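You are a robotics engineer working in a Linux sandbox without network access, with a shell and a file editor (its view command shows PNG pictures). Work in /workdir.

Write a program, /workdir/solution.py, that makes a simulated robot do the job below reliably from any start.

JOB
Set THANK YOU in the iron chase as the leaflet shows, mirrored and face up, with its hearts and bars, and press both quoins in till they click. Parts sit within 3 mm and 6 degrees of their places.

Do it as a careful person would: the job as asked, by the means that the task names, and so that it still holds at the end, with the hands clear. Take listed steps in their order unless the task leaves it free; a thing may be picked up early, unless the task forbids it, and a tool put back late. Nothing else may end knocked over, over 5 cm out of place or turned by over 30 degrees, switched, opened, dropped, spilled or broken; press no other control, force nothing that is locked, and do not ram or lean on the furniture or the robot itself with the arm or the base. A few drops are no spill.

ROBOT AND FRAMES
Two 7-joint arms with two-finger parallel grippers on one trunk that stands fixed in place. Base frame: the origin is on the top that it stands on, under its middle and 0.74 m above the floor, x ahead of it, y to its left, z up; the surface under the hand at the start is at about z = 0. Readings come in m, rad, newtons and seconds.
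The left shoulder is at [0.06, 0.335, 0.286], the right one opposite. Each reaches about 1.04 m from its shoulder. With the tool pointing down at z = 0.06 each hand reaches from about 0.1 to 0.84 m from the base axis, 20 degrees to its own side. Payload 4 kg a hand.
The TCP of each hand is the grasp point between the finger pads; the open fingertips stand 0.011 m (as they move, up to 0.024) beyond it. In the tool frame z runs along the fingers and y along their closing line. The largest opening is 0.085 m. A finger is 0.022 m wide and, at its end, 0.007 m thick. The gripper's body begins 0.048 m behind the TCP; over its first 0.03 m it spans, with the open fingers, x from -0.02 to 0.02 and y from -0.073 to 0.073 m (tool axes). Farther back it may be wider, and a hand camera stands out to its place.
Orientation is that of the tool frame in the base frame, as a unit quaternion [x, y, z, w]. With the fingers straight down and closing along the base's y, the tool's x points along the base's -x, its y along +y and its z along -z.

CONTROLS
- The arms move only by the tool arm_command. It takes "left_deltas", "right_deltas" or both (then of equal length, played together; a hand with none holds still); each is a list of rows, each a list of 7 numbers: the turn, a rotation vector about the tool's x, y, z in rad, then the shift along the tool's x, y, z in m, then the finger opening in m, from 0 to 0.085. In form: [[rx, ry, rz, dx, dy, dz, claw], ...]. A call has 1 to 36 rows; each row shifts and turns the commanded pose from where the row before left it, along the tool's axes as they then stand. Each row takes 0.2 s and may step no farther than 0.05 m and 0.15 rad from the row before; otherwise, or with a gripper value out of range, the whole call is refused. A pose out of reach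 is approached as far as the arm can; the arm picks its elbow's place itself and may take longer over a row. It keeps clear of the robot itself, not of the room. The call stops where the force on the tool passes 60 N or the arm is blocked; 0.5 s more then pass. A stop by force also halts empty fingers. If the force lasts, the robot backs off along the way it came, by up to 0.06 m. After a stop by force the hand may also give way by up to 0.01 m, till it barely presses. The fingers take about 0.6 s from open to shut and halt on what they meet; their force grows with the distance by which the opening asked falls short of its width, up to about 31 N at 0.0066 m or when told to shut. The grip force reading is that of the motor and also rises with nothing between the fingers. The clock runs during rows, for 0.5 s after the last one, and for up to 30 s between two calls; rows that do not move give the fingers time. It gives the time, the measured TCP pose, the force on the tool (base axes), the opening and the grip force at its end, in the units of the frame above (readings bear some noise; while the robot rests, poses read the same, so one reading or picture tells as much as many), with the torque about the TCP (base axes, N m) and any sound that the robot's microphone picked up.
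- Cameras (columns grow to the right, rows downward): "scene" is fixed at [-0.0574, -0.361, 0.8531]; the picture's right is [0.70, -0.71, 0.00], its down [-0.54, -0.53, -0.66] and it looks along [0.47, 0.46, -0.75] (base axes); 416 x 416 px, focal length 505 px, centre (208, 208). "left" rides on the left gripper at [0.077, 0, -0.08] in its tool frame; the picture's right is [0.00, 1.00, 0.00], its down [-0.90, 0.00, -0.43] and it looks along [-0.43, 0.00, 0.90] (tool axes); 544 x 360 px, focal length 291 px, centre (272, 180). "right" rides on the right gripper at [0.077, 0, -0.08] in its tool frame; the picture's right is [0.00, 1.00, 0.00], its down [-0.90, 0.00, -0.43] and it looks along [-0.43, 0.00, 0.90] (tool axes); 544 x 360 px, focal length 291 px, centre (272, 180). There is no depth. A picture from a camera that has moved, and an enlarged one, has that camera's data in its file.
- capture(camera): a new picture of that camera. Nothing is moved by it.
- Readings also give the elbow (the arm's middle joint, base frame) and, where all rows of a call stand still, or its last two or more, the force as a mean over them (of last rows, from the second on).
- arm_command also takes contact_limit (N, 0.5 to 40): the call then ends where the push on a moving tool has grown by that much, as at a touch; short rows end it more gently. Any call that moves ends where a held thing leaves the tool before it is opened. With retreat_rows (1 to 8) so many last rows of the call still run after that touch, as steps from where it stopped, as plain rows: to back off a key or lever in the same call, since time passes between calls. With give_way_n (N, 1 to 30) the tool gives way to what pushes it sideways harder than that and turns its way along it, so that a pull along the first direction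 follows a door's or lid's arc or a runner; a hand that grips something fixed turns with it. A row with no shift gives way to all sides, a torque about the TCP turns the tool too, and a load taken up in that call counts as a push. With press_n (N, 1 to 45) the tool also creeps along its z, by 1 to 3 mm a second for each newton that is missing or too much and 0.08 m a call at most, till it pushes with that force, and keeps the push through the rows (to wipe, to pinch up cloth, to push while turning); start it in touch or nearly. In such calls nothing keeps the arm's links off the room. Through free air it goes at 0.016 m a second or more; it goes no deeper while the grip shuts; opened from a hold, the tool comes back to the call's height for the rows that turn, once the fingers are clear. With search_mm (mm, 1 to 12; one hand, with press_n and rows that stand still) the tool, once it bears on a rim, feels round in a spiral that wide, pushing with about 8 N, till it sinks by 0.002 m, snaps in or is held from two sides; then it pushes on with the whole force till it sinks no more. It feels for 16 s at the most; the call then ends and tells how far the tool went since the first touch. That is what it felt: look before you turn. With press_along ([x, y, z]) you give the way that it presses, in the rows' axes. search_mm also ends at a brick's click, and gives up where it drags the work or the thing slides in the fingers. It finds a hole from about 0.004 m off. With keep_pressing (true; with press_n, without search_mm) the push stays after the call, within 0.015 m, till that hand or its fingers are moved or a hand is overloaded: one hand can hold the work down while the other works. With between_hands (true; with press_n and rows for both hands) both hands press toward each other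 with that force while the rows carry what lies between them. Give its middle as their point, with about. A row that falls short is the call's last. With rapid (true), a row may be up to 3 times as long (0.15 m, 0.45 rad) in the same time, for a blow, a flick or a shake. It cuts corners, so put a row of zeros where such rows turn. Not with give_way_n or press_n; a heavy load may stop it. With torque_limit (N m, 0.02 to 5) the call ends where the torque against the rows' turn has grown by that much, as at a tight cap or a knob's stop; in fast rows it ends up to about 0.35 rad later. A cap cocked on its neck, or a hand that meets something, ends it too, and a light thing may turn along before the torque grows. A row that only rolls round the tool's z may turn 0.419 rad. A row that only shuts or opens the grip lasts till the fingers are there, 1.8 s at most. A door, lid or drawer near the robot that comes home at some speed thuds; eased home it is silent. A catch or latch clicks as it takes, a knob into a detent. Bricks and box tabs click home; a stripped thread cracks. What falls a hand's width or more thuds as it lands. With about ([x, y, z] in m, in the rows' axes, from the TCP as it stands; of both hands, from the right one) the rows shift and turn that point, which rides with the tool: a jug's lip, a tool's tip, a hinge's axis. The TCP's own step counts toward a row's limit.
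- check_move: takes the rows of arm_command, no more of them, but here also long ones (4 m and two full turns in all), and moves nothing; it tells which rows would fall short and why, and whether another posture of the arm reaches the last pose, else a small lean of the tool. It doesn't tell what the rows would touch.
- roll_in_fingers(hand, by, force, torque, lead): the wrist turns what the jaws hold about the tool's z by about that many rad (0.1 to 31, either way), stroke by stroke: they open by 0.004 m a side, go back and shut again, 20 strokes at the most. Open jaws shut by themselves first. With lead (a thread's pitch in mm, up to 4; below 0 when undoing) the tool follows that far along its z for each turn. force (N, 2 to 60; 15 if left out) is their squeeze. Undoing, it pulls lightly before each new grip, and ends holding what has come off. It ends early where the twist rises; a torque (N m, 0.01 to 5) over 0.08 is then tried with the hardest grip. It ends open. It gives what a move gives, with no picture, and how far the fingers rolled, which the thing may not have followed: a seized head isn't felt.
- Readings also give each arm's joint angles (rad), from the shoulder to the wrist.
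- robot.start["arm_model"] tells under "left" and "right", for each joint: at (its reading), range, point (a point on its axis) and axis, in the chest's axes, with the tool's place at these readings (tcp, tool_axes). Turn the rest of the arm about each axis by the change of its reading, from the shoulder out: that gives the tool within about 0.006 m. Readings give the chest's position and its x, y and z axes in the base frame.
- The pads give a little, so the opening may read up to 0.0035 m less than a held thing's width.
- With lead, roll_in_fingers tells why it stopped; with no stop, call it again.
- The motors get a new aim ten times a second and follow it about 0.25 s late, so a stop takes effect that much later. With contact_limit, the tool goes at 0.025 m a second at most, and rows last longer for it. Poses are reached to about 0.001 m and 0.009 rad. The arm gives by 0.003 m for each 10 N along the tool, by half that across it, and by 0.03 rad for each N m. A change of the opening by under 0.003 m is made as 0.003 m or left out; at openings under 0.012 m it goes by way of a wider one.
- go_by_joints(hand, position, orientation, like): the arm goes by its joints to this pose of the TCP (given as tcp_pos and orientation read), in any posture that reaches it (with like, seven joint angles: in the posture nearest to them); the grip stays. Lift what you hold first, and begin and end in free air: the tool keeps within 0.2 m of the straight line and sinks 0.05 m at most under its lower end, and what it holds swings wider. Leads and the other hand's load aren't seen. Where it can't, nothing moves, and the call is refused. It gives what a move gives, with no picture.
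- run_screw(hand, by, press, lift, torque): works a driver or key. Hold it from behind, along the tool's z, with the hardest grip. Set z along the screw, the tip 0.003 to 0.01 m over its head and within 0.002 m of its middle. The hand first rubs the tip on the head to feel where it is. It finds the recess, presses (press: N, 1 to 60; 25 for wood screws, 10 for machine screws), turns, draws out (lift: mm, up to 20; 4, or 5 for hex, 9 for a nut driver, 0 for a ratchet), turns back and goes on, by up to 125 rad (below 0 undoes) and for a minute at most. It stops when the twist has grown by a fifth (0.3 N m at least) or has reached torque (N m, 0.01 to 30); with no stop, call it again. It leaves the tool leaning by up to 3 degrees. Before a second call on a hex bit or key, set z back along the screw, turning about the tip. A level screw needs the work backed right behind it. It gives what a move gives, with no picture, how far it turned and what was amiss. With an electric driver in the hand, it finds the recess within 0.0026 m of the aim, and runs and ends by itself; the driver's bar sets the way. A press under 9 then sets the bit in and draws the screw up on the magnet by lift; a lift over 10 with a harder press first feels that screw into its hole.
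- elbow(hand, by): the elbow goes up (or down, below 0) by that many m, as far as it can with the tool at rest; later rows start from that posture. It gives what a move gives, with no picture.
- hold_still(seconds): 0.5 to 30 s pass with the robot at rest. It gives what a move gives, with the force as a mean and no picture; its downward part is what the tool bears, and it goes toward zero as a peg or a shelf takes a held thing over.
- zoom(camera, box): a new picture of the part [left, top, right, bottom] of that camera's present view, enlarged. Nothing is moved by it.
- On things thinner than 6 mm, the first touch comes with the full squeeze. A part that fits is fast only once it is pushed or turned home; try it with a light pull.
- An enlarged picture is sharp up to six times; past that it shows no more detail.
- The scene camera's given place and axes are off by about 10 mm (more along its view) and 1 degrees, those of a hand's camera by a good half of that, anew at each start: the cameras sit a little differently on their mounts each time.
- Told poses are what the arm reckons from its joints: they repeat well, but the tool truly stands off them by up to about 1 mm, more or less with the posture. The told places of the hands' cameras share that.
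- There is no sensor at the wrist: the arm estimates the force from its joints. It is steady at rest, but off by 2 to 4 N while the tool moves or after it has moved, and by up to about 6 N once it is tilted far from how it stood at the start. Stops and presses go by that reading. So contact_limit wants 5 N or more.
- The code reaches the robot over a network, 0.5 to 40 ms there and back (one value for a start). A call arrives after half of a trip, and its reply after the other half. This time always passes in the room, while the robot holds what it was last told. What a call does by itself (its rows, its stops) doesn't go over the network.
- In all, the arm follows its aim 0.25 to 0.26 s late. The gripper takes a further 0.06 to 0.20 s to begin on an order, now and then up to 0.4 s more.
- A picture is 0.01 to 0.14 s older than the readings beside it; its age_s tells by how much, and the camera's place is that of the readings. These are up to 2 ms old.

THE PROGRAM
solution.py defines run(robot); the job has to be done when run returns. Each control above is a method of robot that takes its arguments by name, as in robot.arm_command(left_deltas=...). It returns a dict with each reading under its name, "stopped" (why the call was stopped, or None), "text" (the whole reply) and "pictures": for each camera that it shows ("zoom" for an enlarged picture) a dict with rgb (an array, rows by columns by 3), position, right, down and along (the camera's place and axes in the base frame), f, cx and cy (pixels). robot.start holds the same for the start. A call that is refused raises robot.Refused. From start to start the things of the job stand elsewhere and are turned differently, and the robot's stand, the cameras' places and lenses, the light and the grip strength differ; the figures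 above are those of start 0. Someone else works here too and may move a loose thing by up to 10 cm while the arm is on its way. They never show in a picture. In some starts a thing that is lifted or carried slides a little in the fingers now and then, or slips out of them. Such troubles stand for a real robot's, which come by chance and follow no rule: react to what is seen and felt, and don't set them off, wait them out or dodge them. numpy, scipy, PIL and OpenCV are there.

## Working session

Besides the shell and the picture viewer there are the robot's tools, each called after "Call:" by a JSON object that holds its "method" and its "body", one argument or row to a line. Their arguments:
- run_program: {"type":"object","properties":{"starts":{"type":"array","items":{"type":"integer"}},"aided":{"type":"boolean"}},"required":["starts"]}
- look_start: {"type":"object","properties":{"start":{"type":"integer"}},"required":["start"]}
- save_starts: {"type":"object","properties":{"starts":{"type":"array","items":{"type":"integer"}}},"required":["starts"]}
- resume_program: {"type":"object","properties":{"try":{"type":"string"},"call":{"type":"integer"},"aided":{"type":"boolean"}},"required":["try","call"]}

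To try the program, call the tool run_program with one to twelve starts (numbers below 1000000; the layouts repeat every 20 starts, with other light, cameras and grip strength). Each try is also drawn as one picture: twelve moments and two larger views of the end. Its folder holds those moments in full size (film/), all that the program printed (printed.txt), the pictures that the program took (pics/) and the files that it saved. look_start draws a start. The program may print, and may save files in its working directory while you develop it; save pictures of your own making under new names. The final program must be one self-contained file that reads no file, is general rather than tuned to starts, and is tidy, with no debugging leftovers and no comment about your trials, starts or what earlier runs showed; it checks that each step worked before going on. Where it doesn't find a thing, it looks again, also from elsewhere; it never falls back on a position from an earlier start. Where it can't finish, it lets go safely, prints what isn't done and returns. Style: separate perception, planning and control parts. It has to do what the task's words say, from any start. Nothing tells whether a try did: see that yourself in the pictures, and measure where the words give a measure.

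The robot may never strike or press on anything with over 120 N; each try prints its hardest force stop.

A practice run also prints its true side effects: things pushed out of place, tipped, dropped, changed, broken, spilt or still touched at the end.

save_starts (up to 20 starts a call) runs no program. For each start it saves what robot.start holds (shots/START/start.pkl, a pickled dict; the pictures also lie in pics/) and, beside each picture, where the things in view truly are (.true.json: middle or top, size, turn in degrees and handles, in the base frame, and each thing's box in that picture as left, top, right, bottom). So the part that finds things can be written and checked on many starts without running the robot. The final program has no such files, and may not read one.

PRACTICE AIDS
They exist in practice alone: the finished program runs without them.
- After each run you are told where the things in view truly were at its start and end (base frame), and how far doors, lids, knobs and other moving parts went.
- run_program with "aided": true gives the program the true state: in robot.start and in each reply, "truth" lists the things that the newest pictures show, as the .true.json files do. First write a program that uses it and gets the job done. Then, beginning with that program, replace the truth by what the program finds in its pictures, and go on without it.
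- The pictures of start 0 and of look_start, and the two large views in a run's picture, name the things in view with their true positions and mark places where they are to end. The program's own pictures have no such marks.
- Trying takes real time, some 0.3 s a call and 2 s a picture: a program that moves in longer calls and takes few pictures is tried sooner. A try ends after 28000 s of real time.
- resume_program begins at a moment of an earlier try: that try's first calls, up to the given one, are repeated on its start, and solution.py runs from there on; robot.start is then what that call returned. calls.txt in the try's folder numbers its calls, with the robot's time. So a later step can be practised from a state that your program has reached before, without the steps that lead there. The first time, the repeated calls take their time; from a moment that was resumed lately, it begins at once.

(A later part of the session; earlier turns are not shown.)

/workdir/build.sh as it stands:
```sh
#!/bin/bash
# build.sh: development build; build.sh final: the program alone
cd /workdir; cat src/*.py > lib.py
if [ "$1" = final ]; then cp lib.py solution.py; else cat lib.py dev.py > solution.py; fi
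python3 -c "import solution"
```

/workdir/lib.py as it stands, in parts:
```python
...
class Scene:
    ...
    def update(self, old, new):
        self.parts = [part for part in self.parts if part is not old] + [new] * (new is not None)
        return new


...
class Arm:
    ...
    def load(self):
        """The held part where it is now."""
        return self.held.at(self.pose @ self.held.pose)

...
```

```bash
cd /workdir; cat src/f_control*; cat dev.py
```

```text
# ================================================================ control

MOST_ROWS = 36
SWIFT, CARRYING, CAREFUL, FEELING = 0.04, 0.025, 0.012, 0.003       # m a row


class Trouble(Exception):
    """A step did not go as planned."""


class Arm:
    """One arm: it follows lists of poses, grips, and takes pictures."""

    def __init__(self, robot, side):
        self.robot, self.side, self.camera = robot, side, Camera()
        self.limb = Limb(side, np.r_[robot.start["arm_model"][side]["point"][0][:2], robot.start["chest position"][2]])
        self.datum = level(0, 0, 0)         # takes the arm's own reckoning to the frame that both arms share
        self.opening, self.clicks = OPEN, 0
        self.held = None                    # the part in the fingers, with its pose in the tool's axes
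        self.note(robot.start)
        self.first_view = self.view_of(robot.start["pictures"][side])

    def note(self, reply):
        axes = Rotation.from_quat(reply[self.side + "_orientation"]).as_matrix()
        self.reckoned = Pose(np.array(reply[self.side + "_tcp_pos"]), axes)
        self.width = reply[self.side + "_gripper_width"]
        self.joints = reply[self.side + "_joint angles"]
        self.stopped = reply.get("stopped")
        self.clicks += any(sound in str(reply.get("heard")) for sound in ("snap", "click"))

    @property
    def pose(self):
        return self.datum @ self.reckoned

    @property
    def load(self):
        """The held part where it is now."""
        return self.held.at(self.pose @ self.held.pose)

    @property
    def solid(self):
        return Solid.of(hand_boxes(round(self.width, 3)) + ([self.held.box] if self.held else []))

    @property
    def gripping(self):
        """Whether something keeps the fingers from closing as far as they were told."""
        return self.width > self.opening + 4 * MM

    @property
    def wound_up(self):
        """Whether the elbow has strayed so far from upright that the arm would soon meet its joints' ends."""
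        return self.joints[1] < 0.05 or abs(self.joints[2]) > 1.4

    def rows(self, poses, aim=None):
        return [np.round([*rotvec_of(a.R.T @ b.R), *a.into(b.p), self.opening], 7).tolist()
                for a, b in zip([aim or self.pose] + poses, poses)]

    def run(self, poses, aim=None, **options):
        """Sends the rows for these poses, and one that lets the arm settle."""
        rows = self.rows(poses + poses[-1:], aim)
        for first in range(0, len(rows), MOST_ROWS):
            self.note(self.robot.arm_command(**{self.side + "_deltas": rows[first:first + MOST_ROWS]}, **options))
            if self.stopped:
                break

    def can_follow(self, *paths):
        """Whether the robot itself finds these lists of poses in reach, one after the other."""
        poses = [pose for path in paths for pose in path[::-(len(path) // 15 + 1)][::-1]]
        try:
            return "every row is in reach" in self.robot.check_move(**{self.side + "_deltas": self.rows(poses)})["text"]
        except self.robot.Refused:
            return False

    def follow(self, poses, **options):
        self.run(poses, **options)
        if self.stopped or length(self.pose.p - poses[-1].p) > 8 * MM or self.pose.angle_to(poses[-1]) > 0.05:
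            raise Trouble(self.stopped or f"the {self.side} arm fell short")

    def move(self, goal, stride=CAREFUL, **options):
        self.follow(glide(self.pose, goal, stride), **options)

    def feel(self, goal, limit, slack=2.5 * MM, stride=FEELING):
        """Goes toward the goal till the tool meets something. Gives how far from the goal it stays.

        The force reading wanders, so a stop more than the slack short counts only if a second go gets no farther.
        """
        short = np.inf
        while True:
            self.run(glide(self.pose, goal, stride), contact_limit=limit)
            before, short = short, length(self.pose.p - goal.p)
            if not self.stopped and short > 1.5 * MM:
                self.run([self.pose], goal)     # a touch too soft to stop the call: the arm still aims at the goal
            if short < slack or before - short < 2 * MM:
                return short

    def unwind(self, goal):
        """Goes to the goal by the joints, and arrives with the elbow upright."""
        own = self.datum.inverse() @ goal
        try:
            self.note(self.robot.go_by_joints(hand=self.side, position=own.p.tolist(), like=self.limb.posture(goal)[2],
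                                              orientation=Rotation.from_matrix(own.R).as_quat().tolist()))
        except self.robot.Refused:
            self.move(goal, SWIFT)

    def set_fingers(self, opening):
        if opening != self.opening:
            self.opening = opening
            self.run([self.pose])

    def view_of(self, picture):
        return View(picture, self.camera, self.pose, self.width, self.datum)

    def look(self):
        return self.view_of(self.robot.capture(camera=self.side)["pictures"][self.side])

    def look_at(self, box, margin):
        """An enlarged picture of the box and that much round it."""
        size = self.first_view.size
        lens = self.pose @ self.first_view.tool.inverse() @ self.first_view.pose
        pixels = np.clip(self.first_view.project(box.grown(margin).corners, lens), 0, size)
        span = size * np.clip(np.max(np.ptp(pixels, axis=0) / size), 1 / 6, 1)
        corner = np.clip((pixels.min(0) + pixels.max(0) - span) / 2, 0, size - span)
        reply = self.robot.zoom(camera=self.side, box=[*corner.tolist(), *(corner + span).tolist()])
        return self.view_of(reply["pictures"]["zoom"])


# ---------------- development logging (not part of the final program)
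import pickle as _pk, time as _tm, traceback as _tb
np.set_printoptions(precision=1,suppress=True,linewidth=200)
_NAMES={'heart block':BLOCKS['heart'],'long bar':LONG_BAR,'side bar':SIDE_BAR,'long brass quoin':BRASS_QUOIN,'short steel quoin':STEEL_QUOIN}
_NAMES.update({f'letter {k.lower()} block':v for k,v in BLOCKS.items()})
class _D: n=0;t=0;truth=[];log=[];job=None;depth=0
class _Robot:
    def __init__(s,r): s.r=r;s.start=r.start;s.Refused=r.Refused
    def __getattr__(s,k):
        def f(**a):
            r=getattr(s.r,k)(**a);_D.n+=1;_D.t=r.get('time',_D.t)
            if 'left_contact_force' in r: _D.force=lambda side,r=r:np.array(r[side+'_contact_force'])
            if k in('capture','zoom'): _D.truth=r.get('truth') or [];_D.pic=getattr(_D,'pic',-1)+1
            if r.get('stopped') and 'changed by as much' not in r['stopped']: _p('STOP',r['stopped'][:90])
            if k=='arm_command' and not r.get('stopped') and ('short' in r['text'] or 'reach' in r['text']): _p('SHORT',r['text'][:160].replace('\n',' '))
            if r.get('heard'): _p('HEARD',r['heard'])
            if k=='check_move' and 'every row is' not in r['text']: _p('CHECK',r['text'][r['text'].find('('):][:70])
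            return r
        return f
def _p(*a): print(f'[{_D.n} {_D.t:.0f}s]',*a)
def _pose(p): return (p.p,p.R)
def _ser(x):
    if isinstance(x,Part): return ('Part',x.kind.name,_pose(x.pose),x.sure)
    if isinstance(x,Pose): return ('Pose',_pose(x))
    if isinstance(x,View): return ('View',getattr(x,'pic',None),_pose(x.told),_pose(x.camera.mount),x.camera.white,_pose(x.tool),x.opening,x.f,x.centre,getattr(x,'truth',[]))
    if isinstance(x,Box): return ('Box',_pose(x.pose),x.size)
    if isinstance(x,Kind): return ('Kind',x.name)
    if isinstance(x,(list,tuple)): return [_ser(a) for a in x]
    if isinstance(x,Camera): return None
    return x
def _err(part,truth=None):
    T=[t for t in (truth or _D.truth) if t['name'] in _NAMES]
    if not T: return ''
    t=min(T,key=lambda t:length(np.array(t['centre'])-part.pose.p));k=_NAMES[t['name']]
    e=(part.box.pose.p-t['centre'])*1e3
    if length(e)>20: return 'NOTHING THERE'
    dy=np.degrees(wrap(part.pose.yaw-np.radians(t['yaw']+(90 if k is SIDE_BAR else 0)),np.pi if k.symmetric else 2*np.pi))
    return ('' if k is part.kind else 'TRULY '+k.name+' ')+f"err {e} {dy:.1f} tilt {t['tilt']}"
def _d(part): return f'{part.kind.name} {part.sure:.2f} {(part.pose.p*1e3).round()}' if part else 'None'
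def _hook(name,after=None):
    old=globals()[name]
    def f(*a,**k):
        _D.depth+=1
        try: r=old(*a,**k)
        finally: _D.depth-=1
        if not _D.depth:
            _D.log.append((name,_D.n,_ser(a),_ser(r)))
            if after: after(a,r)
        return r
    globals()[name]=f
def _method(cls,name,after):
    old=getattr(cls,name)
    def f(s,*a,**k):
        r=old(s,*a,**k);after(s,a,r);return r
    setattr(cls,name,f)
def _tag(s,a,v): v.pic=getattr(_D,'pic','000_'+s.side);v.truth=_D.truth
_method(Arm,'view_of',_tag)
_hook('guess_parts');_hook('examine')
_hook('locate',lambda a,r:_p('  locate',_d(r),_err(r)))
_hook('see_held',lambda a,r:_p('  held',f'{r.sure:.2f}','moved',(r.pose.p-a[0].pose.p)@a[1].tool.R*1e3,f'{np.degrees(r.pose.angle_to(a[0].pose)):.1f}',_err(r)))
_hook('see_in_chase',lambda a,r:_p('  chase',len(r),r[-1].kind.name,'least %.2f'%min(p.sure for p in r),'worst %.1f'%max(min(length((p.pose.p-(a[2]@s.pose).p)[:2]) for s in FORME if s.kind is p.kind)*1e3 for p in r),_err(r[-1])))
_hook('calibrate',lambda a,r:_p('calibrate',len(a[1]),r and (r.p*1e3,round(np.degrees(r.yaw),2)),a[0].mount.p*1e3))
for _n in ('see_fallen','guess_fallen'):
    if _n in globals(): _hook(_n,lambda a,r,n=_n:_p('  '+n,[(_d(p),round(np.degrees(p.pose.tilt)),_err(p)) for p in (r[:3] if isinstance(r,list) else [r]) if p]))
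def _inv(s,a,r):
    _p('stock',len(s.scene.parts),'; '.join(f'{p.kind.name} {p.sure:.2f}'+('' if p.sure>0.8 else f' {(p.pose.p*1e3).round()}') for p in sorted(s.scene.parts,key=lambda p:p.kind.name)))
_method(Job,'prepare',_inv)
_method(Job,'choose_transfer',lambda s,a,r:_p('  plan',r.pick.limb.side,'final' if r.final else f'STAGE {r.target.p*1e3}',f'c{r.cost:.1f} lean {np.degrees(length(lean_and_yaw(r.pick.tool)[0])):.0f}','q',np.array(s.arm.joints)))
_choose=Job.choose_transfer
def _choose2(s,part,slot):
    try: return _choose(s,part,slot)
    except Trouble:
        c=s.scene
        _D.log.append(('noway',_D.n,_ser([part,FORME.index(slot) if slot else None,c.chase,c.leaflet,c.parts,[(FORME.index(k),v) for k,v in c.filled.items()],c.bumps,c.views,[a.pose for a in s.arms],s.arms.index(s.arm),s.arm.width]),None));raise
Job.choose_transfer=_choose2
_method(Job,'lock',lambda s,a,r:_p('LOCK',a[0].kind.name,a[0] in s.scene.locked))
_method(Job,'push_home',lambda s,a,r:_p('    push',a[0].kind.name))
_method(Job,'search',lambda s,a,r:_p('searched',a[0].name,_d(r)))
_method(Job,'take',lambda s,a,r:_p('    took',a[0].kind.name,'%.1f'%((s.arm.width-a[1].width)*1e3)))
_method(Arm,'feel',lambda s,a,r:_p(f'    feel {r*1e3:.1f}',(s.pose.p-a[0].p)*1e3,'F',_D.force(s.side)))
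_method(Arm,'unwind',lambda s,a,r:_p('unwind',s.side))
_run=run
def run(robot):
    t0=_tm.process_time()
    try: _run(_Robot(robot))
    except Exception: print(_tb.format_exc()[-1500:])
    _pk.dump(_D.log,open('log.pkl','wb'));_p('END cpu %.0f'%(_tm.process_time()-t0))
    print(' '*2600+'.')
```

```bash
cd /workdir; cat src/g_job*
```

```text
# ================================================================ the job

CARRY_HEIGHT = 0.042            # of a held part's foot: just over everything that lies about
TIGHT, NEAR_ENOUGH = 0.4, 0.75  # shares of the tolerance
TRIES = 16                      # at one step
# Views of the chase for calibrating a camera: yaw, slant, aim off to the side, distance.
CALIBRATION = [(1.0, 0.2, 0.1, 0.28), (0.3, 0.1, 0, 0.17), (1.6, 0.4, 0, 0.17), (3.1, 0.1, 0, 0.17),
               (4.4, 0.2, 0, 0.17), (4.2, 0.3, -0.08, 0.28), (2.4, 0.0, -0.1, 0.28)]
# Places to look at for parts, seen from the chase: to either side, ahead.
SURVEY = [(0.1, -0.21), (0.12, 0.03), (0.32, 0.2), (0.3, -0.02), (0.45, 0.08), (0.4, -0.17)]
SECOND_SURVEY = [(0.02, -0.13), (0.02, 0.09), (0.24, 0.09), (0.27, 0.25), (0.42, 0.24), (0.5, 0.09), (0.5, -0.08),
                 (0.45, -0.25), (0.34, -0.1), (0.2, -0.13), (0.26, -0.28), (0.08, -0.28)]


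class Job:
    def __init__(self, robot):
        self.arms = [Arm(robot, side) for side in ("left", "right")]
        self.scene = Scene([arm.limb.shoulder for arm in self.arms])
        self.arm = self.arms[0]         # the one at work; the other is at rest
        self.refused = robot.Refused
        self.beat = ((side * x, y, lap) for lap in count() for side in (-1, 1) for x, y in SECOND_SURVEY)

    @property
    def clicks(self):
        return sum(arm.clicks for arm in self.arms)

    # ---------------------------------------------------------------- getting about

    def route_to(self, goal, but=None):
        arm, obstacles = self.arm, self.scene.obstacles(but)
        return plan_route(arm.limb, arm.pose, goal, arm.solid, obstacles, CARRYING if arm.held else SWIFT)

    def go(self, goal):
        path = self.route_to(goal)
        if not path:
            raise Trouble("no clear way")
        self.arm.follow(path)

    def use(self, limb):
        """Takes this arm into use, once the other is out of its way."""
        if limb is not self.arm.limb:
            self.rest()
            self.arm = next(arm for arm in self.arms if arm.limb is limb)
        return self.arm

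    def rest(self):
        """Takes the working arm out of the way; by its joints where no other way is found."""
        arm = self.arm
        path = self.route_to(arm.limb.rest_pose)
        direct = path and arm.can_follow(path)
        arm.follow(path if direct else glide(arm.pose, arm.pose.at_height(max(arm.pose.p[2], 0.15)), CAREFUL))
        if not direct or arm.wound_up:
            arm.unwind(arm.limb.rest_pose)

    def hands(self):
        """For each limb: where its tool is, and what it costs to change over to it."""
        return {arm.limb: (arm.pose, 0.0 if arm is self.arm else 0.6) for arm in self.arms}

    def face(self, target, distance, yaw=None, slant=0.0, raised=0.0):
        """Points the working arm's camera at the target. Gives whether it could."""
        yaw = lean_and_yaw(self.arm.pose)[1] if yaw is None else yaw
        for tool in islice(viewpoints(self.arm.limb, self.scene, target, distance, yaw, slant, raised), 4):
            path = self.route_to(tool)
            if path and self.arm.can_follow(path):
                with suppress(Trouble):
                    self.arm.follow(path)
                    return True
        return False

    # ---------------------------------------------------------------- looking round

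    def prepare(self):
        """Finds the chase and the leaflet, calibrates both cameras on the chase and takes stock of the parts."""
        for arm in sorted(self.arms, key=lambda arm: -arm.limb.outward * arm.pose.p[1]):
            arm.move(arm.pose.at_height(max(arm.pose.p[2], arm.limb.rest_pose.p[2])), SWIFT)
            arm.unwind(arm.limb.rest_pose)
        self.find_fixtures()
        for arm in self.arms:
            self.use(arm.limb)
            self.calibrate_camera()
        for arm in self.arms[::-1]:
            self.use(arm.limb)
            for x, y in SURVEY:
                self.scan(self.scene.chase.out([-arm.limb.outward * x, y, 0]), 0.33, arm.limb.outward * np.pi / 2)

    def find_fixtures(self):
        scene, views = self.scene, [arm.first_view for arm in self.arms]
        for x, y in ((0.36, 0.03), (0.42, -0.1), (0.4, 0.12), (0.3, -0.1), (0.45, 0.0), (0.3, 0.05)):
            if self.face(np.array([x, y, 0]), 0.42, np.pi / 2, 0.15):
                views.append(self.arm.look())
                scene.chase = scene.chase or find_chase(views[-1])
                if scene.chase and len(views) > 3:
                    scene.leaflet = find_leaflet(views, scene.chase)
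                    if scene.leaflet:
                        return
        raise Trouble("the chase or the leaflet was not found")

    def calibrate_camera(self):
        arm, scene, views = self.arm, self.scene, []
        for attempt in range(3):
            for yaw, slant, aside, distance in CALIBRATION:
                yaw = arm.limb.outward * (yaw + 0.3 * attempt)
                if self.face(scene.chase.p + spin(yaw) @ [0, aside, 0], distance + 0.02 * attempt, yaw, slant, 0.1):
                    views.append(arm.look())
            arm.camera.white = neutral_colour(views)
            chase = calibrate(arm.camera, views, scene.chase)
            if chase:
                if arm is self.arms[0]:
                    scene.chase = chase
                arm.datum = scene.chase @ chase.inverse() @ arm.datum
                return
        raise Trouble(f"the {arm.side} camera could not be calibrated")

    def scan(self, target, distance, yaw):
        """Looks at the table round the target and adds the upright parts that are new. Gives the view, or None."""
        scene = self.scene
        if not self.face(target, distance, yaw):
            return None
        wide, close_looks = self.arm.look(), []
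        scene.views.append(wide)
        for guess in guess_parts(wide, scene.screens):
            guess = slid_to(guess, wide, np.mean(scene.floors_at(guess.pose.p)))
            settled = [part for part in scene.parts if part.sure > 0.8 or not part.upright] + [*scene.filled.values()]
            if any(overlap(guess, part) for part in settled):
                continue
            if not guess.kind.face and fit_part(guess, [wide], (4, 2.5, 1.5)).sure < 0.4:
                continue
            close = next((view for view in close_looks if view.share_of(guess.box.grown(6 * MM).corners) == 1), None)
            if not close:
                close_looks.append(close := self.arm.look_at(guess.box, 0.025))
            part = examine(guess, close)
            rivals = [other for other in scene.parts if overlap(part, other)]
            if part.sure > max([SURE] + [rival.sure for rival in rivals]) and scene.admits(part):
                scene.parts = [other for other in scene.parts if other not in rivals] + [part]
        return wide

    def look_all_round(self, part):
        """Slanting views of the part, and of the space over it, from four sides."""
        space = Box(level(*part.pose.p + UP * 0.01), part.kind.size.max() * (1 - UP) + UP * 0.045)
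        yaw = lean_and_yaw(self.arm.pose)[1]
        return [self.arm.look_at(space, 0.015) for quarter in range(4)
                if self.face(space.pose.p, 0.19, yaw + quarter * np.pi / 2, 0.7)]

    def study(self, kind, wide, studied):
        """Takes a closer look at what may be a fallen part of this kind in the wide view. Gives it, if it is one."""
        scene = self.scene
        placed = [part for part in scene.filled.values() if part.kind is kind]
        fresh = (guess for guess in guess_fallen(kind, wide, scene.screens)
                 if not any(overlap(guess, other) for other in scene.parts + placed + studied))
        for guess in islice(fresh, 3):
            studied.append(guess)
            views = self.look_all_round(guess)
            if len(views) > 2:
                part = see_fallen(guess, wide.pose.p, views, [other.box for other in scene.known])
                if part.sure > SURE and scene.admits(part) and not any(overlap(part, other) for other in scene.known):
                    return part
        return None

    def search(self, kind, places, distance):
        """Looks at places (target, yaw, whether for a fallen part too) till another of the kind turns up. Gives it."""
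        scene, known, studied = self.scene, self.scene.parts, []
        for target, yaw, fallen in places:
            if target[1] * self.arm.limb.outward < -0.12:
                self.use(next(arm.limb for arm in self.arms if arm is not self.arm))
            self.arm.set_fingers(OPEN)
            wide = self.scan(target, distance, yaw)
            found = next((part for part in scene.parts
                          if part.kind is kind and not any(overlap(part, other) for other in known)), None)
            if fallen and wide and (not found or found.sure < 0.8):
                scene.update(found, None)
                found = scene.update(None, self.study(kind, wide, studied) or found)
            if found:
                return found
        return None

    def seek(self, part):
        """Looks for a part round where it was last known to be."""
        here, outward = part.pose.at_height(0).p, self.arm.limb.outward
        offsets = ((0, 0, np.pi / 2), (0, 0.05, np.pi), (-0.04, 0, 0))
        self.scene.doubt_round(part.pose)
        places = [(here + [x, y * outward, 0], yaw * outward, True) for x, y, yaw in offsets]
        return self.search(part.kind, places, 0.24)

    def patrol(self, kind):
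        """Goes on with its round of the table in search of a part; from the second lap on, also of one that fell."""
        places = ((self.scene.chase.out([x, y, 0]), np.sign(-x) * np.pi / 2 + 0.8 * lap, lap > 0)
                  for x, y, lap in islice(self.beat, len(SECOND_SURVEY)))
        return self.search(kind, places, 0.28)

    def look_before_taking(self, part, pick):
        """Brings the hand over the part, seeing it from two sides on the way. Gives the part as it is now."""
        arm, hover, views = self.use(pick.limb), pick.tool.shifted(UP * HOVER), []
        arm.set_fingers(pick.opening)
        asides = [hover.shifted(hover.R[:, 1] * side * 0.055 + UP * 0.015) for side in (1, -1)]
        asides = [pose for pose in asides if arm.limb.slack(pose) > 0
                  and arm.limb.room(pose, arm.solid, self.scene.obstacles()) > 0.01]
        for pose in sorted(asides, key=arm.pose.apart)[:1] + [hover]:
            self.go(pose)
            views.append(arm.look_at(part.box, 0.012))
        seen = locate(part, views, self.scene.floors_at(part.pose.p))
        if seen.sure < SURE:
            self.scene.lose(part)
            raise Trouble("it is not where it was")
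        return self.scene.update(part, seen)

    def inspect(self):
        """Looks into the chase and notes how its parts stand. One that two looks don't show is sought nearby."""
        scene, unseen = self.scene, set(self.scene.filled)
        for swing in (0, 1.6):
            if not self.face(scene.chase.p, 0.27, lean_and_yaw(self.arm.pose)[1] + swing, raised=0.22):
                raise Trouble("no view of the chase")
            view = self.arm.look_at(Box(scene.chase, np.r_[CHASE_INSIDE + 2 * WALL, 0]), 0.004)
            expected = [part.at(scene.home_of(slot, part)) for slot, part in scene.filled.items()]
            for slot, part in zip(list(scene.filled), see_in_chase(expected, view, scene.chase)):
                if slot in unseen and part.sure > 0.5:
                    scene.filled[slot] = part
                    unseen.remove(slot)
            if not unseen:
                return
        for slot in unseen:
            part = scene.filled.pop(slot)
            found = self.seek(part)
            if not found or scene.is_near(slot, found):
                scene.update(found, None)
                scene.filled[slot] = found or replace(part, sure=0.0)

    # ---------------------------------------------------------------- moving parts

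    def choose_transfer(self, part, slot):
        """The best transfer for which there is a way, and which the robot itself finds in reach."""
        for plan in plan_transfers(self.hands(), self.scene, part, slot):
            arm, tool = self.use(plan.pick.limb), plan.pick.tool
            held = part.at(tool.inverse() @ part.pose)
            lifted, over = (part.at(pose).resting_at(CARRY_HEIGHT).pose @ held.pose.inverse()
                            for pose in (part.pose, plan.target))
            approach = self.route_to(tool.shifted(UP * HOVER))
            loaded = Solid.of([*hand_boxes(round(plan.pick.width, 3)), held.box])
            carry = approach and plan_route(arm.limb, lifted, over, loaded, self.scene.obstacles(part), SWIFT)
            if carry and arm.can_follow(approach, [tool, lifted], carry, [plan.target @ held.pose.inverse()]):
                return plan
        self.scene.lose(part)
        raise Trouble("no way to take it")

    def take(self, part, pick):
        arm = self.arm
        arm.set_fingers(pick.opening)
        arm.move(pick.tool.shifted(UP * 0.022))
        if arm.feel(pick.tool, 8.0) > 2.5 * MM:
            self.scene.note_bump(arm.pose, pick.opening)
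            raise Trouble("the fingers met something on their way down")
        arm.set_fingers(max(pick.width - 0.012, 0.0))
        if not -2.3 * MM < arm.width - pick.width < 1.5 * MM:
            if not self.scene.update(part, as_felt(part, arm.width)):
                self.scene.lose(part)
            arm.set_fingers(pick.opening)
            raise Trouble("the grip missed")
        arm.held = part.at(arm.pose.inverse() @ part.pose)
        self.scene.update(part, None)

    def check_hold(self):
        """Makes sure that the part is still held, and measures how it sits in the fingers."""
        arm = self.arm
        if not arm.gripping:
            raise Trouble("it slipped out")
        seen = see_held(arm.load, arm.look_at(arm.load.box, 0.008))
        arm.held = seen.at(arm.pose.inverse() @ seen.pose)

    def tool_for(self, target):
        return target @ self.arm.held.pose.inverse()

    def carry_over(self, target):
        arm = self.arm
        arm.move(arm.pose.shifted(UP * (CARRY_HEIGHT - arm.load.foot)), contact_limit=20.0)
        self.go(self.tool_for(arm.held.at(target).resting_at(CARRY_HEIGHT).pose))
        self.check_hold()

    def set_down(self, target):
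        """Lowers the held part till it rests, and lets go. A quoin that meets its lane's rim is tried aside."""
        arm, across = self.arm, target.R[:, np.argmin(self.arm.held.kind.size[:2])]
        arm.move(self.tool_for(target).shifted(UP * 0.025))
        for shift in (0, 1.3, -1.3, 2.6, -2.6) if arm.held.kind.slotted else (0,):
            place = target.shifted(across * shift * MM)
            tool = self.tool_for(place)
            if shift:
                arm.follow([arm.pose.shifted(UP * 4 * MM), tool.at_height(arm.pose.p[2] + 4 * MM)])
            if arm.feel(tool.shifted(UP * -4 * MM), 6.0, 7.5 * MM) < 11 * MM:
                return self.let_go(place)
        raise Trouble("it met something on its way down")

    def let_go(self, place):
        arm = self.arm
        if not arm.gripping:
            raise Trouble("it slipped out")
        part, arm.held = self.scene.update(None, arm.held.at(place)), None
        arm.set_fingers(arm.width + 5 * MM)
        arm.move(arm.pose.shifted(UP * max(0.03, part.box.corners[:, 2].max() + 0.04 - arm.pose.p[2])))
        return part

    def fetch(self, part, slot):
        """Goes to the part, sees how it lies now and grips it. Gives that, and the transfer that the grip is for."""
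        plan, kind = self.choose_transfer(part, slot), part.kind
        try:
            for _ in range(3):
                part = self.look_before_taking(part, plan.pick)
                if part.kind is not kind:
                    raise Trouble(f"it is the {part.kind.name}")
                plan = self.choose_transfer(part, slot)
                if plan.pick.limb is self.arm.limb and self.arm.pose.angle_to(plan.pick.tool) < 0.25:
                    break
            self.go(plan.pick.tool.shifted(UP * HOVER))
            self.take(part, plan.pick)
        except Trouble:
            self.scene.failed.append(plan.pick)
            raise
        return part, plan

    def transfer(self, part, slot):
        """Takes the part and sets it down at its slot, or at a free spot. Gives the part if it is now at the slot."""
        part, plan = self.fetch(part, slot)
        try:
            self.carry_over(plan.target)
            part = self.set_down(plan.target)
        except Trouble:
            if self.arm.held and self.arm.gripping:
                self.scene.failed.append(plan.pick)
                self.carry_over(part.pose)
                self.set_down(part.pose)
            raise
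        return part if plan.final else None

    def push_home(self, slot):
        """Pushes the slot's part against what lies beyond it and against what lies to its left."""
        arm, scene = self.arm, self.scene
        for axis in method_for(slot.kind).pushes:
            part = scene.filled[slot]
            offset, angle = scene.misfit(slot, part)
            wanted = offset[axis] * (1 - 2 * axis) > 0.8 * MM or angle > TIGHT * ANGLE_TOLERANCE
            push = wanted and plan_push(arm.limb, arm.pose, scene, part, slot, axis)
            if push:
                above = push.start.at_height(FLOOR + 0.03 + tip_reach(0))
                arm.set_fingers(0.0)
                self.go(above)
                if arm.feel(push.start, 8.0) < 2.5 * MM:
                    arm.feel(push.end, 5.0, 4.5 * MM)
                    scene.filled[slot] = push.moved
                    arm.move(push.start, CAREFUL / 2)
                arm.move(arm.pose.at_height(above.p[2]))

    # ---------------------------------------------------------------- the steps

    def pack(self, newest):
        """Pushes what stands in the chase home and looks, till all is in place. What won't go has to come out again."""
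        scene, astray = self.scene, [newest]
        for wished in (TIGHT, TIGHT, NEAR_ENOUGH, NEAR_ENOUGH):
            for slot in astray[::-1]:
                self.push_home(slot)
            self.inspect()
            astray = [slot for slot in FORME
                      if slot in scene.filled and scene.error(slot) > (wished if slot is newest else NEAR_ENOUGH)]
            if not astray:
                return
        for slot in astray:
            if scene.error(slot) > (1 if slot is newest else 2) and slot not in scene.locked:
                scene.jammed.add(slot)
                scene.update(None, scene.filled.pop(slot))

    def fill(self, slot):
        """One try at filling the slot. Whatever would be in the way in the chase is first laid aside."""
        scene, clicks = self.scene, self.clicks
        while scene.lost:
            self.seek(scene.lost.pop())
        for later in FORME[FORME.index(slot):]:
            if later in scene.filled and later not in scene.locked:
                scene.update(None, scene.filled.pop(later))
        inside = [part for part in scene.parts if scene.over_plate(part.pose.p) and scene.needs(part)]
        if len(inside) > 1 or inside and inside[0].kind is not slot.kind:
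            self.transfer(inside[0], None)
            return
        part = inside[0] if inside else scene.best_for(slot) or self.patrol(slot.kind)
        if not part:
            raise Trouble("it was not found")
        if slot.kind.slotted or slot in scene.jammed or not scene.is_near(slot, part):
            part = self.transfer(part, slot)
        if part:
            scene.update(part, None)
            scene.filled[slot] = part
            if slot.kind.slotted and self.clicks > clicks:
                scene.locked.add(slot)
            self.pack(slot)

    def get_clear(self):
        """Puts down what the hand still holds, or notes where it was lost, and raises the hand over what lies about."""
        arm, height = self.arm, CARRY_HEIGHT + 0.04
        if arm.held and arm.gripping:
            arm.feel(arm.pose.shifted(UP * -(arm.load.foot + 4 * MM)), 6.0)
            self.let_go(arm.load.pose)
        elif arm.held:
            self.scene.lost.append(arm.load)
            arm.held = None
        if arm.pose.p[2] < height - 5 * MM:
            arm.run(glide(arm.pose, arm.pose.at_height(height), CAREFUL))

    def lock(self, slot):
        """Presses the slot's quoin down with the shut fingertips till it clicks."""
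        arm, quoin, clicks = self.arm, self.scene.filled[slot], self.clicks
        middle = quoin.pose.at_height(FLOOR + slot.kind.size[2] + tip_reach(0)).p
        tops = [Pose(middle, tool_axes(self.scene.chase.yaw + quarter * np.pi / 2)) for quarter in range(4)]
        top = min(tops, key=lambda top: 0.2 * arm.pose.angle_to(top) + arm.limb.awkwardness(top)
                  + 10 * (arm.limb.room_down_to(top, 0.0, self.scene.obstacles(quoin)) < MM))
        arm.set_fingers(0.0)
        self.go(top.shifted(UP * 0.02))
        for force in (22, 30, 38):
            arm.move(top.shifted(UP * 5 * MM))
            arm.feel(top.shifted(UP * -0.02), force, 0.022, 2 * MM)
            if self.clicks > clicks:
                self.scene.locked.add(slot)
                break
        arm.move(top.shifted(UP * 0.03))
        if slot not in self.scene.locked:
            self.pack(slot)

    def steps_left(self):
        """Each step that is still to do, as its slot and the action."""
        return ([(slot, self.fill) for slot in FORME if slot not in self.scene.filled]
                + [(slot, self.lock) for slot in FORME if slot.kind.slotted and slot not in self.scene.locked])

    def attempt(self, action, *arguments):
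        """Carries out the action with the hand clear. Gives whether it went without trouble."""
        try:
            self.get_clear()
            action(*arguments)
            return True
        except (Trouble, self.refused) as trouble:
            print(f"{action.__name__} {' '.join(slot.kind.name for slot in arguments)}: {trouble}")
            return False

    def work(self):
        tries = Counter()
        if any(self.attempt(self.prepare) for _ in range(3)):
            while self.steps_left() and tries[step := self.steps_left()[0]] < TRIES:
                tries[step] += 1
                if not self.attempt(step[1], step[0]) and tries[step] % 2 == 0:
                    self.attempt(self.rest)
            if self.scene.filled:
                self.attempt(self.inspect)
        self.attempt(self.rest) or self.attempt(self.rest)

    def faults(self):
        """What is not as the job wants it."""
        scene = self.scene
        for slot in FORME:
            if slot not in scene.filled:
                yield f"the {slot.kind.name} is not in the chase"
            elif scene.filled[slot].sure < 0.5 or scene.error(slot) > 1:
                yield f"the {slot.kind.name} was not seen at its place"
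            elif slot.kind.slotted and slot not in scene.locked:
                yield f"the {slot.kind.name} has not clicked"


def run(robot):
    job = Job(robot)
    job.work()
    faults = list(job.faults())
    print(f"Not done: {'; '.join(faults)}." if faults else "The forme is set and both quoins have clicked.")
```

```bash
cd /workdir; ./build.sh; tail -c 300 solution.py; cat ov.sh
```

```text
)
_method(Arm,'unwind',lambda s,a,r:_p('unwind',s.side))
_run=run
def run(robot):
    t0=_tm.process_time()
    try: _run(_Robot(robot))
    except Exception: print(_tb.format_exc()[-1500:])
    _pk.dump(_D.log,open('log.pkl','wb'));_p('END cpu %.0f'%(_tm.process_time()-t0))
    print(' '*2600+'.')
#!/bin/bash
# ov.sh run-folder...: short overview
for r in "$@"; do echo "== $r"; grep -e '^[^[ ]' -e STOP -e LOCK -e ' END' -e searched -e DROP -e STAGE -e SHORT -e '^  File' runs/$r/printed.txt | sed -e 's/ q \[.*//' | cut -c1-${W:-150} | awk '{k=$0; sub(/^\[[^]]*\]/,"",k); if(k!=p) print; p=k}'; done
```

Call:
{"method": "run_program", "body": {
  "starts": [31,29],
  "aided": true
}}

```text
start 31: the program ran to its end; ended at 826 s after 633 calls; force stops 0; side effects: none; picture: runs/032_start31/film.png
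truly, at the start (base frame, m): letter k block middle [0.447, 0.094, 0.017], turned 29.0 degrees; letter n block middle [0.204, 0.079, 0.012], turned -109.0 degrees; letter a block middle [0.131, -0.018, 0.012], turned -5.0 degrees; letter t block middle [0.503, 0.32, 0.012], turned -27.0 degrees; heart block middle [0.088, 0.073, 0.012], turned 23.0 degrees; letter u block middle [0.233, -0.074, 0.012], turned 43.0 degrees; letter o block middle [0.335, 0.099, 0.017], turned -171.0 degrees; letter y block middle [0.313, 0.037, 0.017], turned -120.0 degrees; heart block middle [0.269, 0.144, 0.017], turned -20.0 degrees; long bar middle [0.159, -0.237, 0.008], turned 149.0 degrees; long bar middle [0.247, -0.341, 0.013], turned -83.0 degrees; side bar middle [0.514, -0.412, 0.008], turned -69.0 degrees; short steel quoin middle [0.136, -0.456, 0.01], turned -17.0 degrees; long brass quoin middle [0.221, -0.16, 0.01], turned 155.0 degrees; letter e block middle [0.423, 0.131, 0.017], turned -84.0 degrees; letter r block middle [0.354, 0.155, 0.017], turned -92.0 degrees
truly, at the end (base frame, m): letter k block middle [0.385, -0.071, 0.02], turned -90.0 degrees; letter n block middle [0.385, -0.091, 0.02], turned -90.0 degrees; letter a block middle [0.385, -0.112, 0.02], turned -90.0 degrees; letter h block middle [0.385, -0.133, 0.02], turned -90.0 degrees; letter t block middle [0.385, -0.153, 0.02], turned -90.0 degrees; heart block middle [0.348, -0.153, 0.02], turned -90.0 degrees; letter u block middle [0.348, -0.089, 0.02], turned -90.0 degrees; letter o block middle [0.348, -0.111, 0.02], turned -90.0 degrees; letter y block middle [0.348, -0.133, 0.02], turned -90.0 degrees; heart block middle [0.348, -0.07, 0.02], turned -90.0 degrees; long bar middle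 [0.366, -0.111, 0.016], turned 90.0 degrees; long bar middle [0.329, -0.111, 0.016], turned 90.0 degrees; side bar middle [0.36, -0.168, 0.016], turned 0.0 degrees; short steel quoin middle [0.36, -0.187, 0.018], turned 90.0 degrees; long brass quoin middle [0.31, -0.112, 0.018], turned 90.0 degrees; axle nut middle [0.338, 0.441, 0.012], turned -90.0 degrees
                                                                                                                                                                                                                                                                                                                                                                                                                                                                                                                                                                                                                                                                                                                                                                                                                                                                                                                                                                                                                                                                                                                                                                                                                                                                                                                                                                                                                                                                                                                                                                                                                                                                                                                                                                                                                                                                                                                                                                                                                                                                                                                     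                                                                                                                                                                                                                                                                                                                                                                                                                                                                             .

start 29: the program ran to its end; ended at 944 s after 681 calls; force stops 0; side effects: none; picture: runs/032_start29/film.png
truly, at the start (base frame, m): letter k block middle [0.358, 0.072, 0.012], turned 103.0 degrees; letter n block middle [-0.008, 0.121, 0.012], turned 171.0 degrees; letter a block middle [0.192, 0.185, 0.017], turned -121.0 degrees; letter h block middle [0.123, -0.083, 0.012], turned -176.0 degrees; letter t block middle [0.397, 0.353, 0.012], turned 122.0 degrees; heart block middle [0.136, 0.049, 0.012], turned 63.0 degrees; letter u block middle [0.518, 0.229, 0.012], turned -72.0 degrees; letter o block middle [0.357, -0.04, 0.012], turned -135.0 degrees; heart block middle [0.294, 0.386, 0.012], turned -96.0 degrees; long bar middle [0.018, -0.162, 0.008], turned 127.0 degrees; long bar middle [0.207, -0.185, 0.013], turned -2.0 degrees; side bar middle [0.378, -0.326, 0.008], turned -83.0 degrees; short steel quoin middle [0.139, -0.018, 0.01], turned 103.0 degrees; long brass quoin middle [0.395, -0.499, 0.01], turned -168.0 degrees; type forme leaflet middle [0.489, -0.03, 0.133], turned -90.0 degrees; letter e block middle [0.306, 0.24, 0.017], turned -86.0 degrees
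truly, at the end (base frame, m): letter k block middle [0.285, 0.029, 0.02], turned -90.0 degrees; letter n block middle [0.285, 0.009, 0.02], turned 90.0 degrees; letter a block middle [0.285, -0.012, 0.02], turned -90.0 degrees; letter h block middle [0.285, -0.034, 0.02], turned -90.0 degrees; letter t block middle [0.285, -0.053, 0.02], turned -90.0 degrees; heart block middle [0.248, 0.03, 0.02], turned -90.0 degrees; letter u block middle [0.248, 0.011, 0.02], turned -90.0 degrees; letter o block middle [0.248, -0.011, 0.02], turned -90.0 degrees; letter y block middle [0.248, -0.033, 0.02], turned -90.0 degrees; heart block middle [0.248, -0.053, 0.02], turned -90.0 degrees; long bar middle [0.229, -0.011, 0.016], turned -90.0 degrees; long bar middle [0.266, -0.011, 0.016], turned -90.0 degrees; side bar middle [0.26, -0.068, 0.016], turned 0.0 degrees; short steel quoin middle [0.26, -0.087, 0.018], turned 90.0 degrees; long brass quoin middle [0.21, -0.012, 0.018], turned -89.0 degrees; letter e block middle [0.306, 0.24, 0.017], turned -86.0 degrees
                                                                                                                                                                                                                                                                                                                                                                                                                                                                                                                                                                                                                                                                                                                                                                                                                                                                                                                                                                                                                                                                                                                                                                                                                                                                                                                                                                         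                                                                                                                                                                                                                                                                                                                                                                                                                                                                                                                                                                                                                                                                                                                                                                                                                                                                                                                                                                                                                                                                                                                                                                                                                         .
```

```bash
cd /workdir; ./ov.sh $(ls runs | grep ^032); ls runs/032_start31 runs/032_start31/film
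```

```text
== 032_start29
fill T: it is not where it was
[254 317s] searched T T 0.89 [391. 267.  13.]
[354 466s]   plan left STAGE [ 270.  -240.    10.6] c11.8 lean 20
[358 479s]   plan left STAGE [ 270.  -240.    10.6] c11.7 lean 20
[437 598s]   plan left STAGE [270.  180.   10.6] c12.7 lean 40
[443 607s]   plan left STAGE [270.  180.   10.6] c12.6 lean 40
[492 678s]   plan right STAGE [270.  180.   10.6] c11.8 lean 10
[671 929s] LOCK brass quoin True
[675 935s] LOCK steel quoin True
The forme is set and both quoins have clicked.
[681 944s] END cpu 100
== 032_start31
fill N: the grip missed
[161 169s] searched N N 0.87 [157.  53.  13.]
[624 816s] LOCK brass quoin True
[628 822s] LOCK steel quoin True
The forme is set and both quoins have clicked.
[633 826s] END cpu 78
runs/032_start31:
calls.txt
film
film.png
log.pkl
pics
printed.txt
solution.py

runs/032_start31/film:
00_0s.png
01_40s.png
02_80s.png
03_102s.png
04_145s.png
05_203s.png
06_282s.png
07_389s.png
08_541s.png
09_632s.png
10_740s.png
11_826s.png
```

View /workdir/runs/032_start31/film.png

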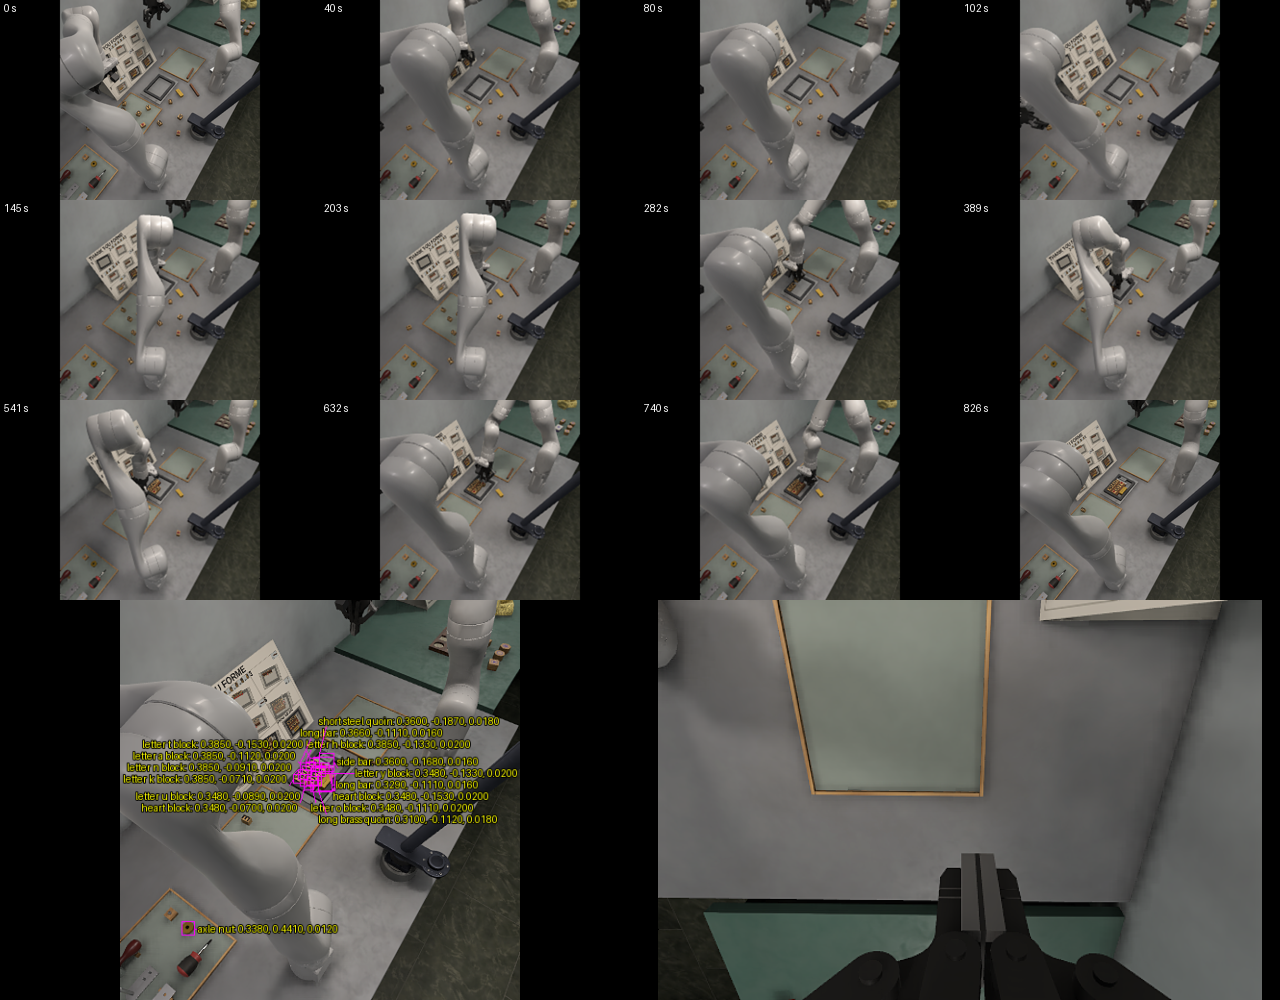

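```bash
cd /workdir; head -c 2500 runs/031_start31/printed.txt; echo; sed -n 150,215p runs/031_start31/calls.txt | cut -c1-100; python3 - <<'E'
import pickle
s=pickle.load(open('shots/11/start.pkl','rb'))
print(s.keys()); print(s['arm_model']['left']['point'][0], s['arm_model']['right']['point'][0], s['chest position'])
E
```

```text
[2 5s] unwind right
[4 9s] unwind left
[31 33s] calibrate 7 (array([ 349.9, -131.3,    8. ]), np.float64(-90.0)) [-3.6 -0.7  0.8]
[53 54s] calibrate 7 (array([ 349.8, -128.8,    8. ]), np.float64(-90.02)) [-6.8 -1.5  5.2]
[107 105s] stock 17 A 0.94; E 0.91; K 0.81; N 0.83; O 0.90; R 0.93; S 0.93; T 0.84; U 0.89; Y 0.92; brass quoin 0.97; heart 0.82; heart 0.90; long bar 0.91; long bar 0.87; side bar 0.94; steel quoin 0.96
[108 105s]   plan left final c1.0 lean 0 q [-0.1  0.3  0.4  1.8 -0.5  1.3  2.3]
[113 117s]   locate K 0.91 [449.  93.  16.] err [ 1.9 -1.1 -0.3] 0.5 tilt 0
[114 117s]   plan left final c1.0 lean 0 q [ 1.   0.7  0.7  1.8 -0.6  0.9 -0.5]
[117 123s]     feel 0.8 [ 0.5 -0.3  0.5] F [-0.9 -0.9 -0.8]
[118 125s]     took K -0.2
[121 131s]   held 0.94 moved [-0.2  0.5  0. ] 0.0 err [ 0.7 -0.7  0.1] 0.3 tilt 0
[123 135s]     feel 3.9 [-0.6 -0.2  3.9] F [ 0.   0.5 -0.3]
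[128 142s]     feel 0.9 [-0.  -0.6 -0.7] F [-1.2 -1.3  0.7]
[129 144s]     feel 3.8 [-3.6 -1.   0.5] F [-1.4  0.2  0.7]
[133 150s]     feel 0.7 [ 0.1 -0.5  0.5] F [-0.7 -0.9  1.9]
[134 151s]     feel 1.1 [-0.3 -0.9  0.4] F [ 0.5 -3.5 -0.7]
[136 153s]     push K
[139 155s]   chase 1 K least 0.84 worst 0.2 err [ 2.  -0.8 -0.3] 0.4 tilt 0
[140 155s]   plan left final c0.5 lean 0 q [ 0.9  0.5  0.1  1.7 -0.2  0.8  0.9]
[145 161s]   locate N 0.97 [206.  79.  11.] err [ 1.8 -0.4 -0.3] 0.0 tilt 0
[146 161s]   plan left final c0.5 lean 0 q [ 1.1  0.4  0.   2.3 -0.   0.5  0.9]
[149 168s]     feel 0.5 [ 0.4 -0.1 -0.3] F [-1.2 -0.4  0.4]
[150 169s]     took N -0.2
[153 174s]   held 0.90 moved [ 0.1 -0.5 -0. ] 0.0 err [ 0.4 -0.1 -0.4] 0.2 tilt 0
[155 178s]     feel 4.1 [-0.5  0.3  4.1] F [-0.6 -1.5  0.6]
[160 185s]     feel 0.4 [ 0.4 -0.2  0.1] F [-0.8  0.1  0.7]
[161 187s]     feel 3.7 [-3.5 -1.1 -0.1] F [-2.4 -0.6  0.6]
[165 193s]     feel 0.4 [-0.   0.4 -0.2] F [ 0.6 -0.1  0.9]
[166 194s]     feel 1.2 [-0.3 -1.1 -0.2] F [ 0.3 -2.7  0.1]
[168 197s]     push N
[171 198s]   chase 2 N least 0.81 worst 0.1 err [ 2.1 -1.2 -0.3] 0.1 tilt 0
[172 198s]   plan left final c1.4 lean 0 q [ 0.9  0.5  0.   1.7 -0.2  0.8  0.9]
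[177 206s]   locate A 0.17 [135. -17.  16.] NOTHING THERE
fill A: it is not where it was
[181 212s]   guess_fallen [('A 1.00 [80. 17. 11.]', 0, 'err [ 2.1 -2.2 -0.3] -0.5 tilt 0')]
[184 220s]   guess_fallen [('A 1.00 [80. 17. 11.]', 0, 'err [ 1.7 -1.6 -0.3] -0.5 tilt 0')]
[187 230s]   guess_fallen []
[187 230s] searched A None
[228 274s] searched A None
fill A: it was not found
[260 31
150 169.0 s arm_command
151 171.4 s arm_command
152 174.1 s arm_command
153 174.1 s zoom
154 175.0 s arm_command
155 177.8 s arm_command
156 179.1 s arm_command
157 180.4 s arm_command
158 181.9 s arm_command
159 182.8 s arm_command
160 185.1 s arm_command
161 187.1 s arm_command
162 188.4 s arm_command
163 189.5 s arm_command
164 190.7 s arm_command
165 193.0 s arm_command
166 194.5 s arm_command
167 195.6 s arm_command
168 196.7 s arm_command
169 196.7 s check_move
170 198.2 s arm_command
171 198.3 s zoom
172 200.4 s check_move
173 201.8 s arm_command
174 204.9 s arm_command
175 204.9 s zoom
176 206.0 s arm_command
177 206.0 s zoom
178 207.9 s arm_command
179 207.9 s check_move
180 211.8 s arm_command
181 211.8 s capture
182 216.2 s check_move
183 220.4 s arm_command
184 220.4 s capture
185 224.2 s check_move
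186 229.7 s arm_command
187 229.7 s capture
188 233.4 s check_move
189 236.7 s arm_command
190 236.7 s capture
191 238.5 s zoom
192 238.6 s check_move
193 240.5 s arm_command
194 240.5 s capture
195 242.3 s zoom
196 242.4 s check_move
197 244.3 s arm_command
198 244.3 s capture
199 246.3 s check_move
200 248.0 s arm_command
201 248.0 s capture
202 249.6 s check_move
203 251.1 s arm_command
204 251.1 s capture
205 252.9 s check_move
206 254.6 s arm_command
207 254.6 s capture
208 256.3 s zoom
209 256.5 s zoom
210 256.7 s check_move
211 258.4 s arm_command
212 258.4 s capture
213 260.2 s zoom
214 260.3 s zoom
215 260.5 s zoom
dict_keys(['stopped', 'text', 'time', 'left_tcp_pos', 'left_orientation', 'left_contact_force', 'left_torque', 'left_gripper_width', 'left_gripper_force', 'left_joint angles', 'left_elbow', 'right_tcp_pos', 'right_orientation', 'right_contact_force', 'right_torque', 'right_gripper_width', 'right_gripper_force', 'right_joint angles', 'right_elbow', 'chest position', 'chest axes', 'pictures', 'arm_model'])
[0.06, 0.33, -0.1283] [0.06, -0.33, -0.1283] [0.0001, -0.0001, 0.2858]
```

```bash
cd /workdir; cat > ex9.py <<'E'

# resume shim (dev only)
_run9=run
def run(robot):
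    class R:
        Refused=robot.Refused
        def __getattr__(s,k): return getattr(robot,k)
    r=R();st=dict(robot.start)
    st.setdefault('arm_model',{'left':{'point':[[0.06,0.33,0]]},'right':{'point':[[0.06,-0.33,0]]}})
    a=robot.capture(camera='left');b=robot.capture(camera='right')
    st.update({k:v for k,v in b.items() if k!='pictures'});st['pictures']={**a['pictures'],**b['pictures']}
    r.start=st
    _run9(r)
E
cat lib.py dev.py ex9.py > solution.py
```

```text
(no output)
```

Call:
{"method": "resume_program", "body": {
  "try": "runs/031_start31",
  "call": 176,
  "aided": true
}}

```text
start 31: the program ran to its end; ended at 1288 s after 860 calls; force stops 0; side effects: none; picture: runs/033_start31/film.png
truly, at the start (base frame, m): letter k block middle [0.447, 0.094, 0.017], turned 29.0 degrees; letter n block middle [0.204, 0.079, 0.012], turned -109.0 degrees; letter a block middle [0.131, -0.018, 0.012], turned -5.0 degrees; letter t block middle [0.503, 0.32, 0.012], turned -27.0 degrees; heart block middle [0.088, 0.073, 0.012], turned 23.0 degrees; letter u block middle [0.233, -0.074, 0.012], turned 43.0 degrees; letter o block middle [0.335, 0.099, 0.017], turned -171.0 degrees; letter y block middle [0.313, 0.037, 0.017], turned -120.0 degrees; heart block middle [0.269, 0.144, 0.017], turned -20.0 degrees; long bar middle [0.159, -0.237, 0.008], turned 149.0 degrees; long bar middle [0.247, -0.341, 0.013], turned -83.0 degrees; side bar middle [0.514, -0.412, 0.008], turned -69.0 degrees; short steel quoin middle [0.136, -0.456, 0.01], turned -17.0 degrees; long brass quoin middle [0.221, -0.16, 0.01], turned 155.0 degrees; letter e block middle [0.423, 0.131, 0.017], turned -84.0 degrees; letter r block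 middle [0.354, 0.155, 0.017], turned -92.0 degrees
truly, at the end (base frame, m): letter k block middle [0.385, -0.07, 0.02], turned -90.0 degrees; letter n block middle [0.385, -0.091, 0.02], turned -90.0 degrees; letter a block middle [0.385, -0.112, 0.02], turned -90.0 degrees; letter h block middle [0.385, -0.133, 0.02], turned -90.0 degrees; letter t block middle [0.385, -0.153, 0.02], turned -90.0 degrees; heart block middle [0.348, -0.153, 0.02], turned -90.0 degrees; letter u block middle [0.348, -0.089, 0.02], turned -90.0 degrees; letter o block middle [0.348, -0.111, 0.02], turned -90.0 degrees; letter y block middle [0.348, -0.133, 0.02], turned -90.0 degrees; heart block middle [0.348, -0.07, 0.02], turned -90.0 degrees; long bar middle [0.366, -0.111, 0.016], turned 90.0 degrees; long bar middle [0.329, -0.111, 0.016], turned 90.0 degrees; side bar middle [0.36, -0.168, 0.016], turned -180.0 degrees; short steel quoin middle [0.36, -0.187, 0.018], turned 91.0 degrees; long brass quoin middle [0.31, -0.112, 0.018], turned -90.0 degrees; axle nut middle [0.338, 0.441, 0.012], turned -90.0 degrees
                                                                                                                                                                                                                                                                                                                                                                                                                                                                                                                                                                                                                                                                                                                                                                                                                                                                                                                                                                                                                                                                                                                                                                                                                                                                                                                     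                                                                                                                                                                                                                                                                                                                                                                                                                                                                                                                                                                                                                                                                                                                                                                                                                                                                                                                                                                                                                                                                                                                                                                                                                                                                             .
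```

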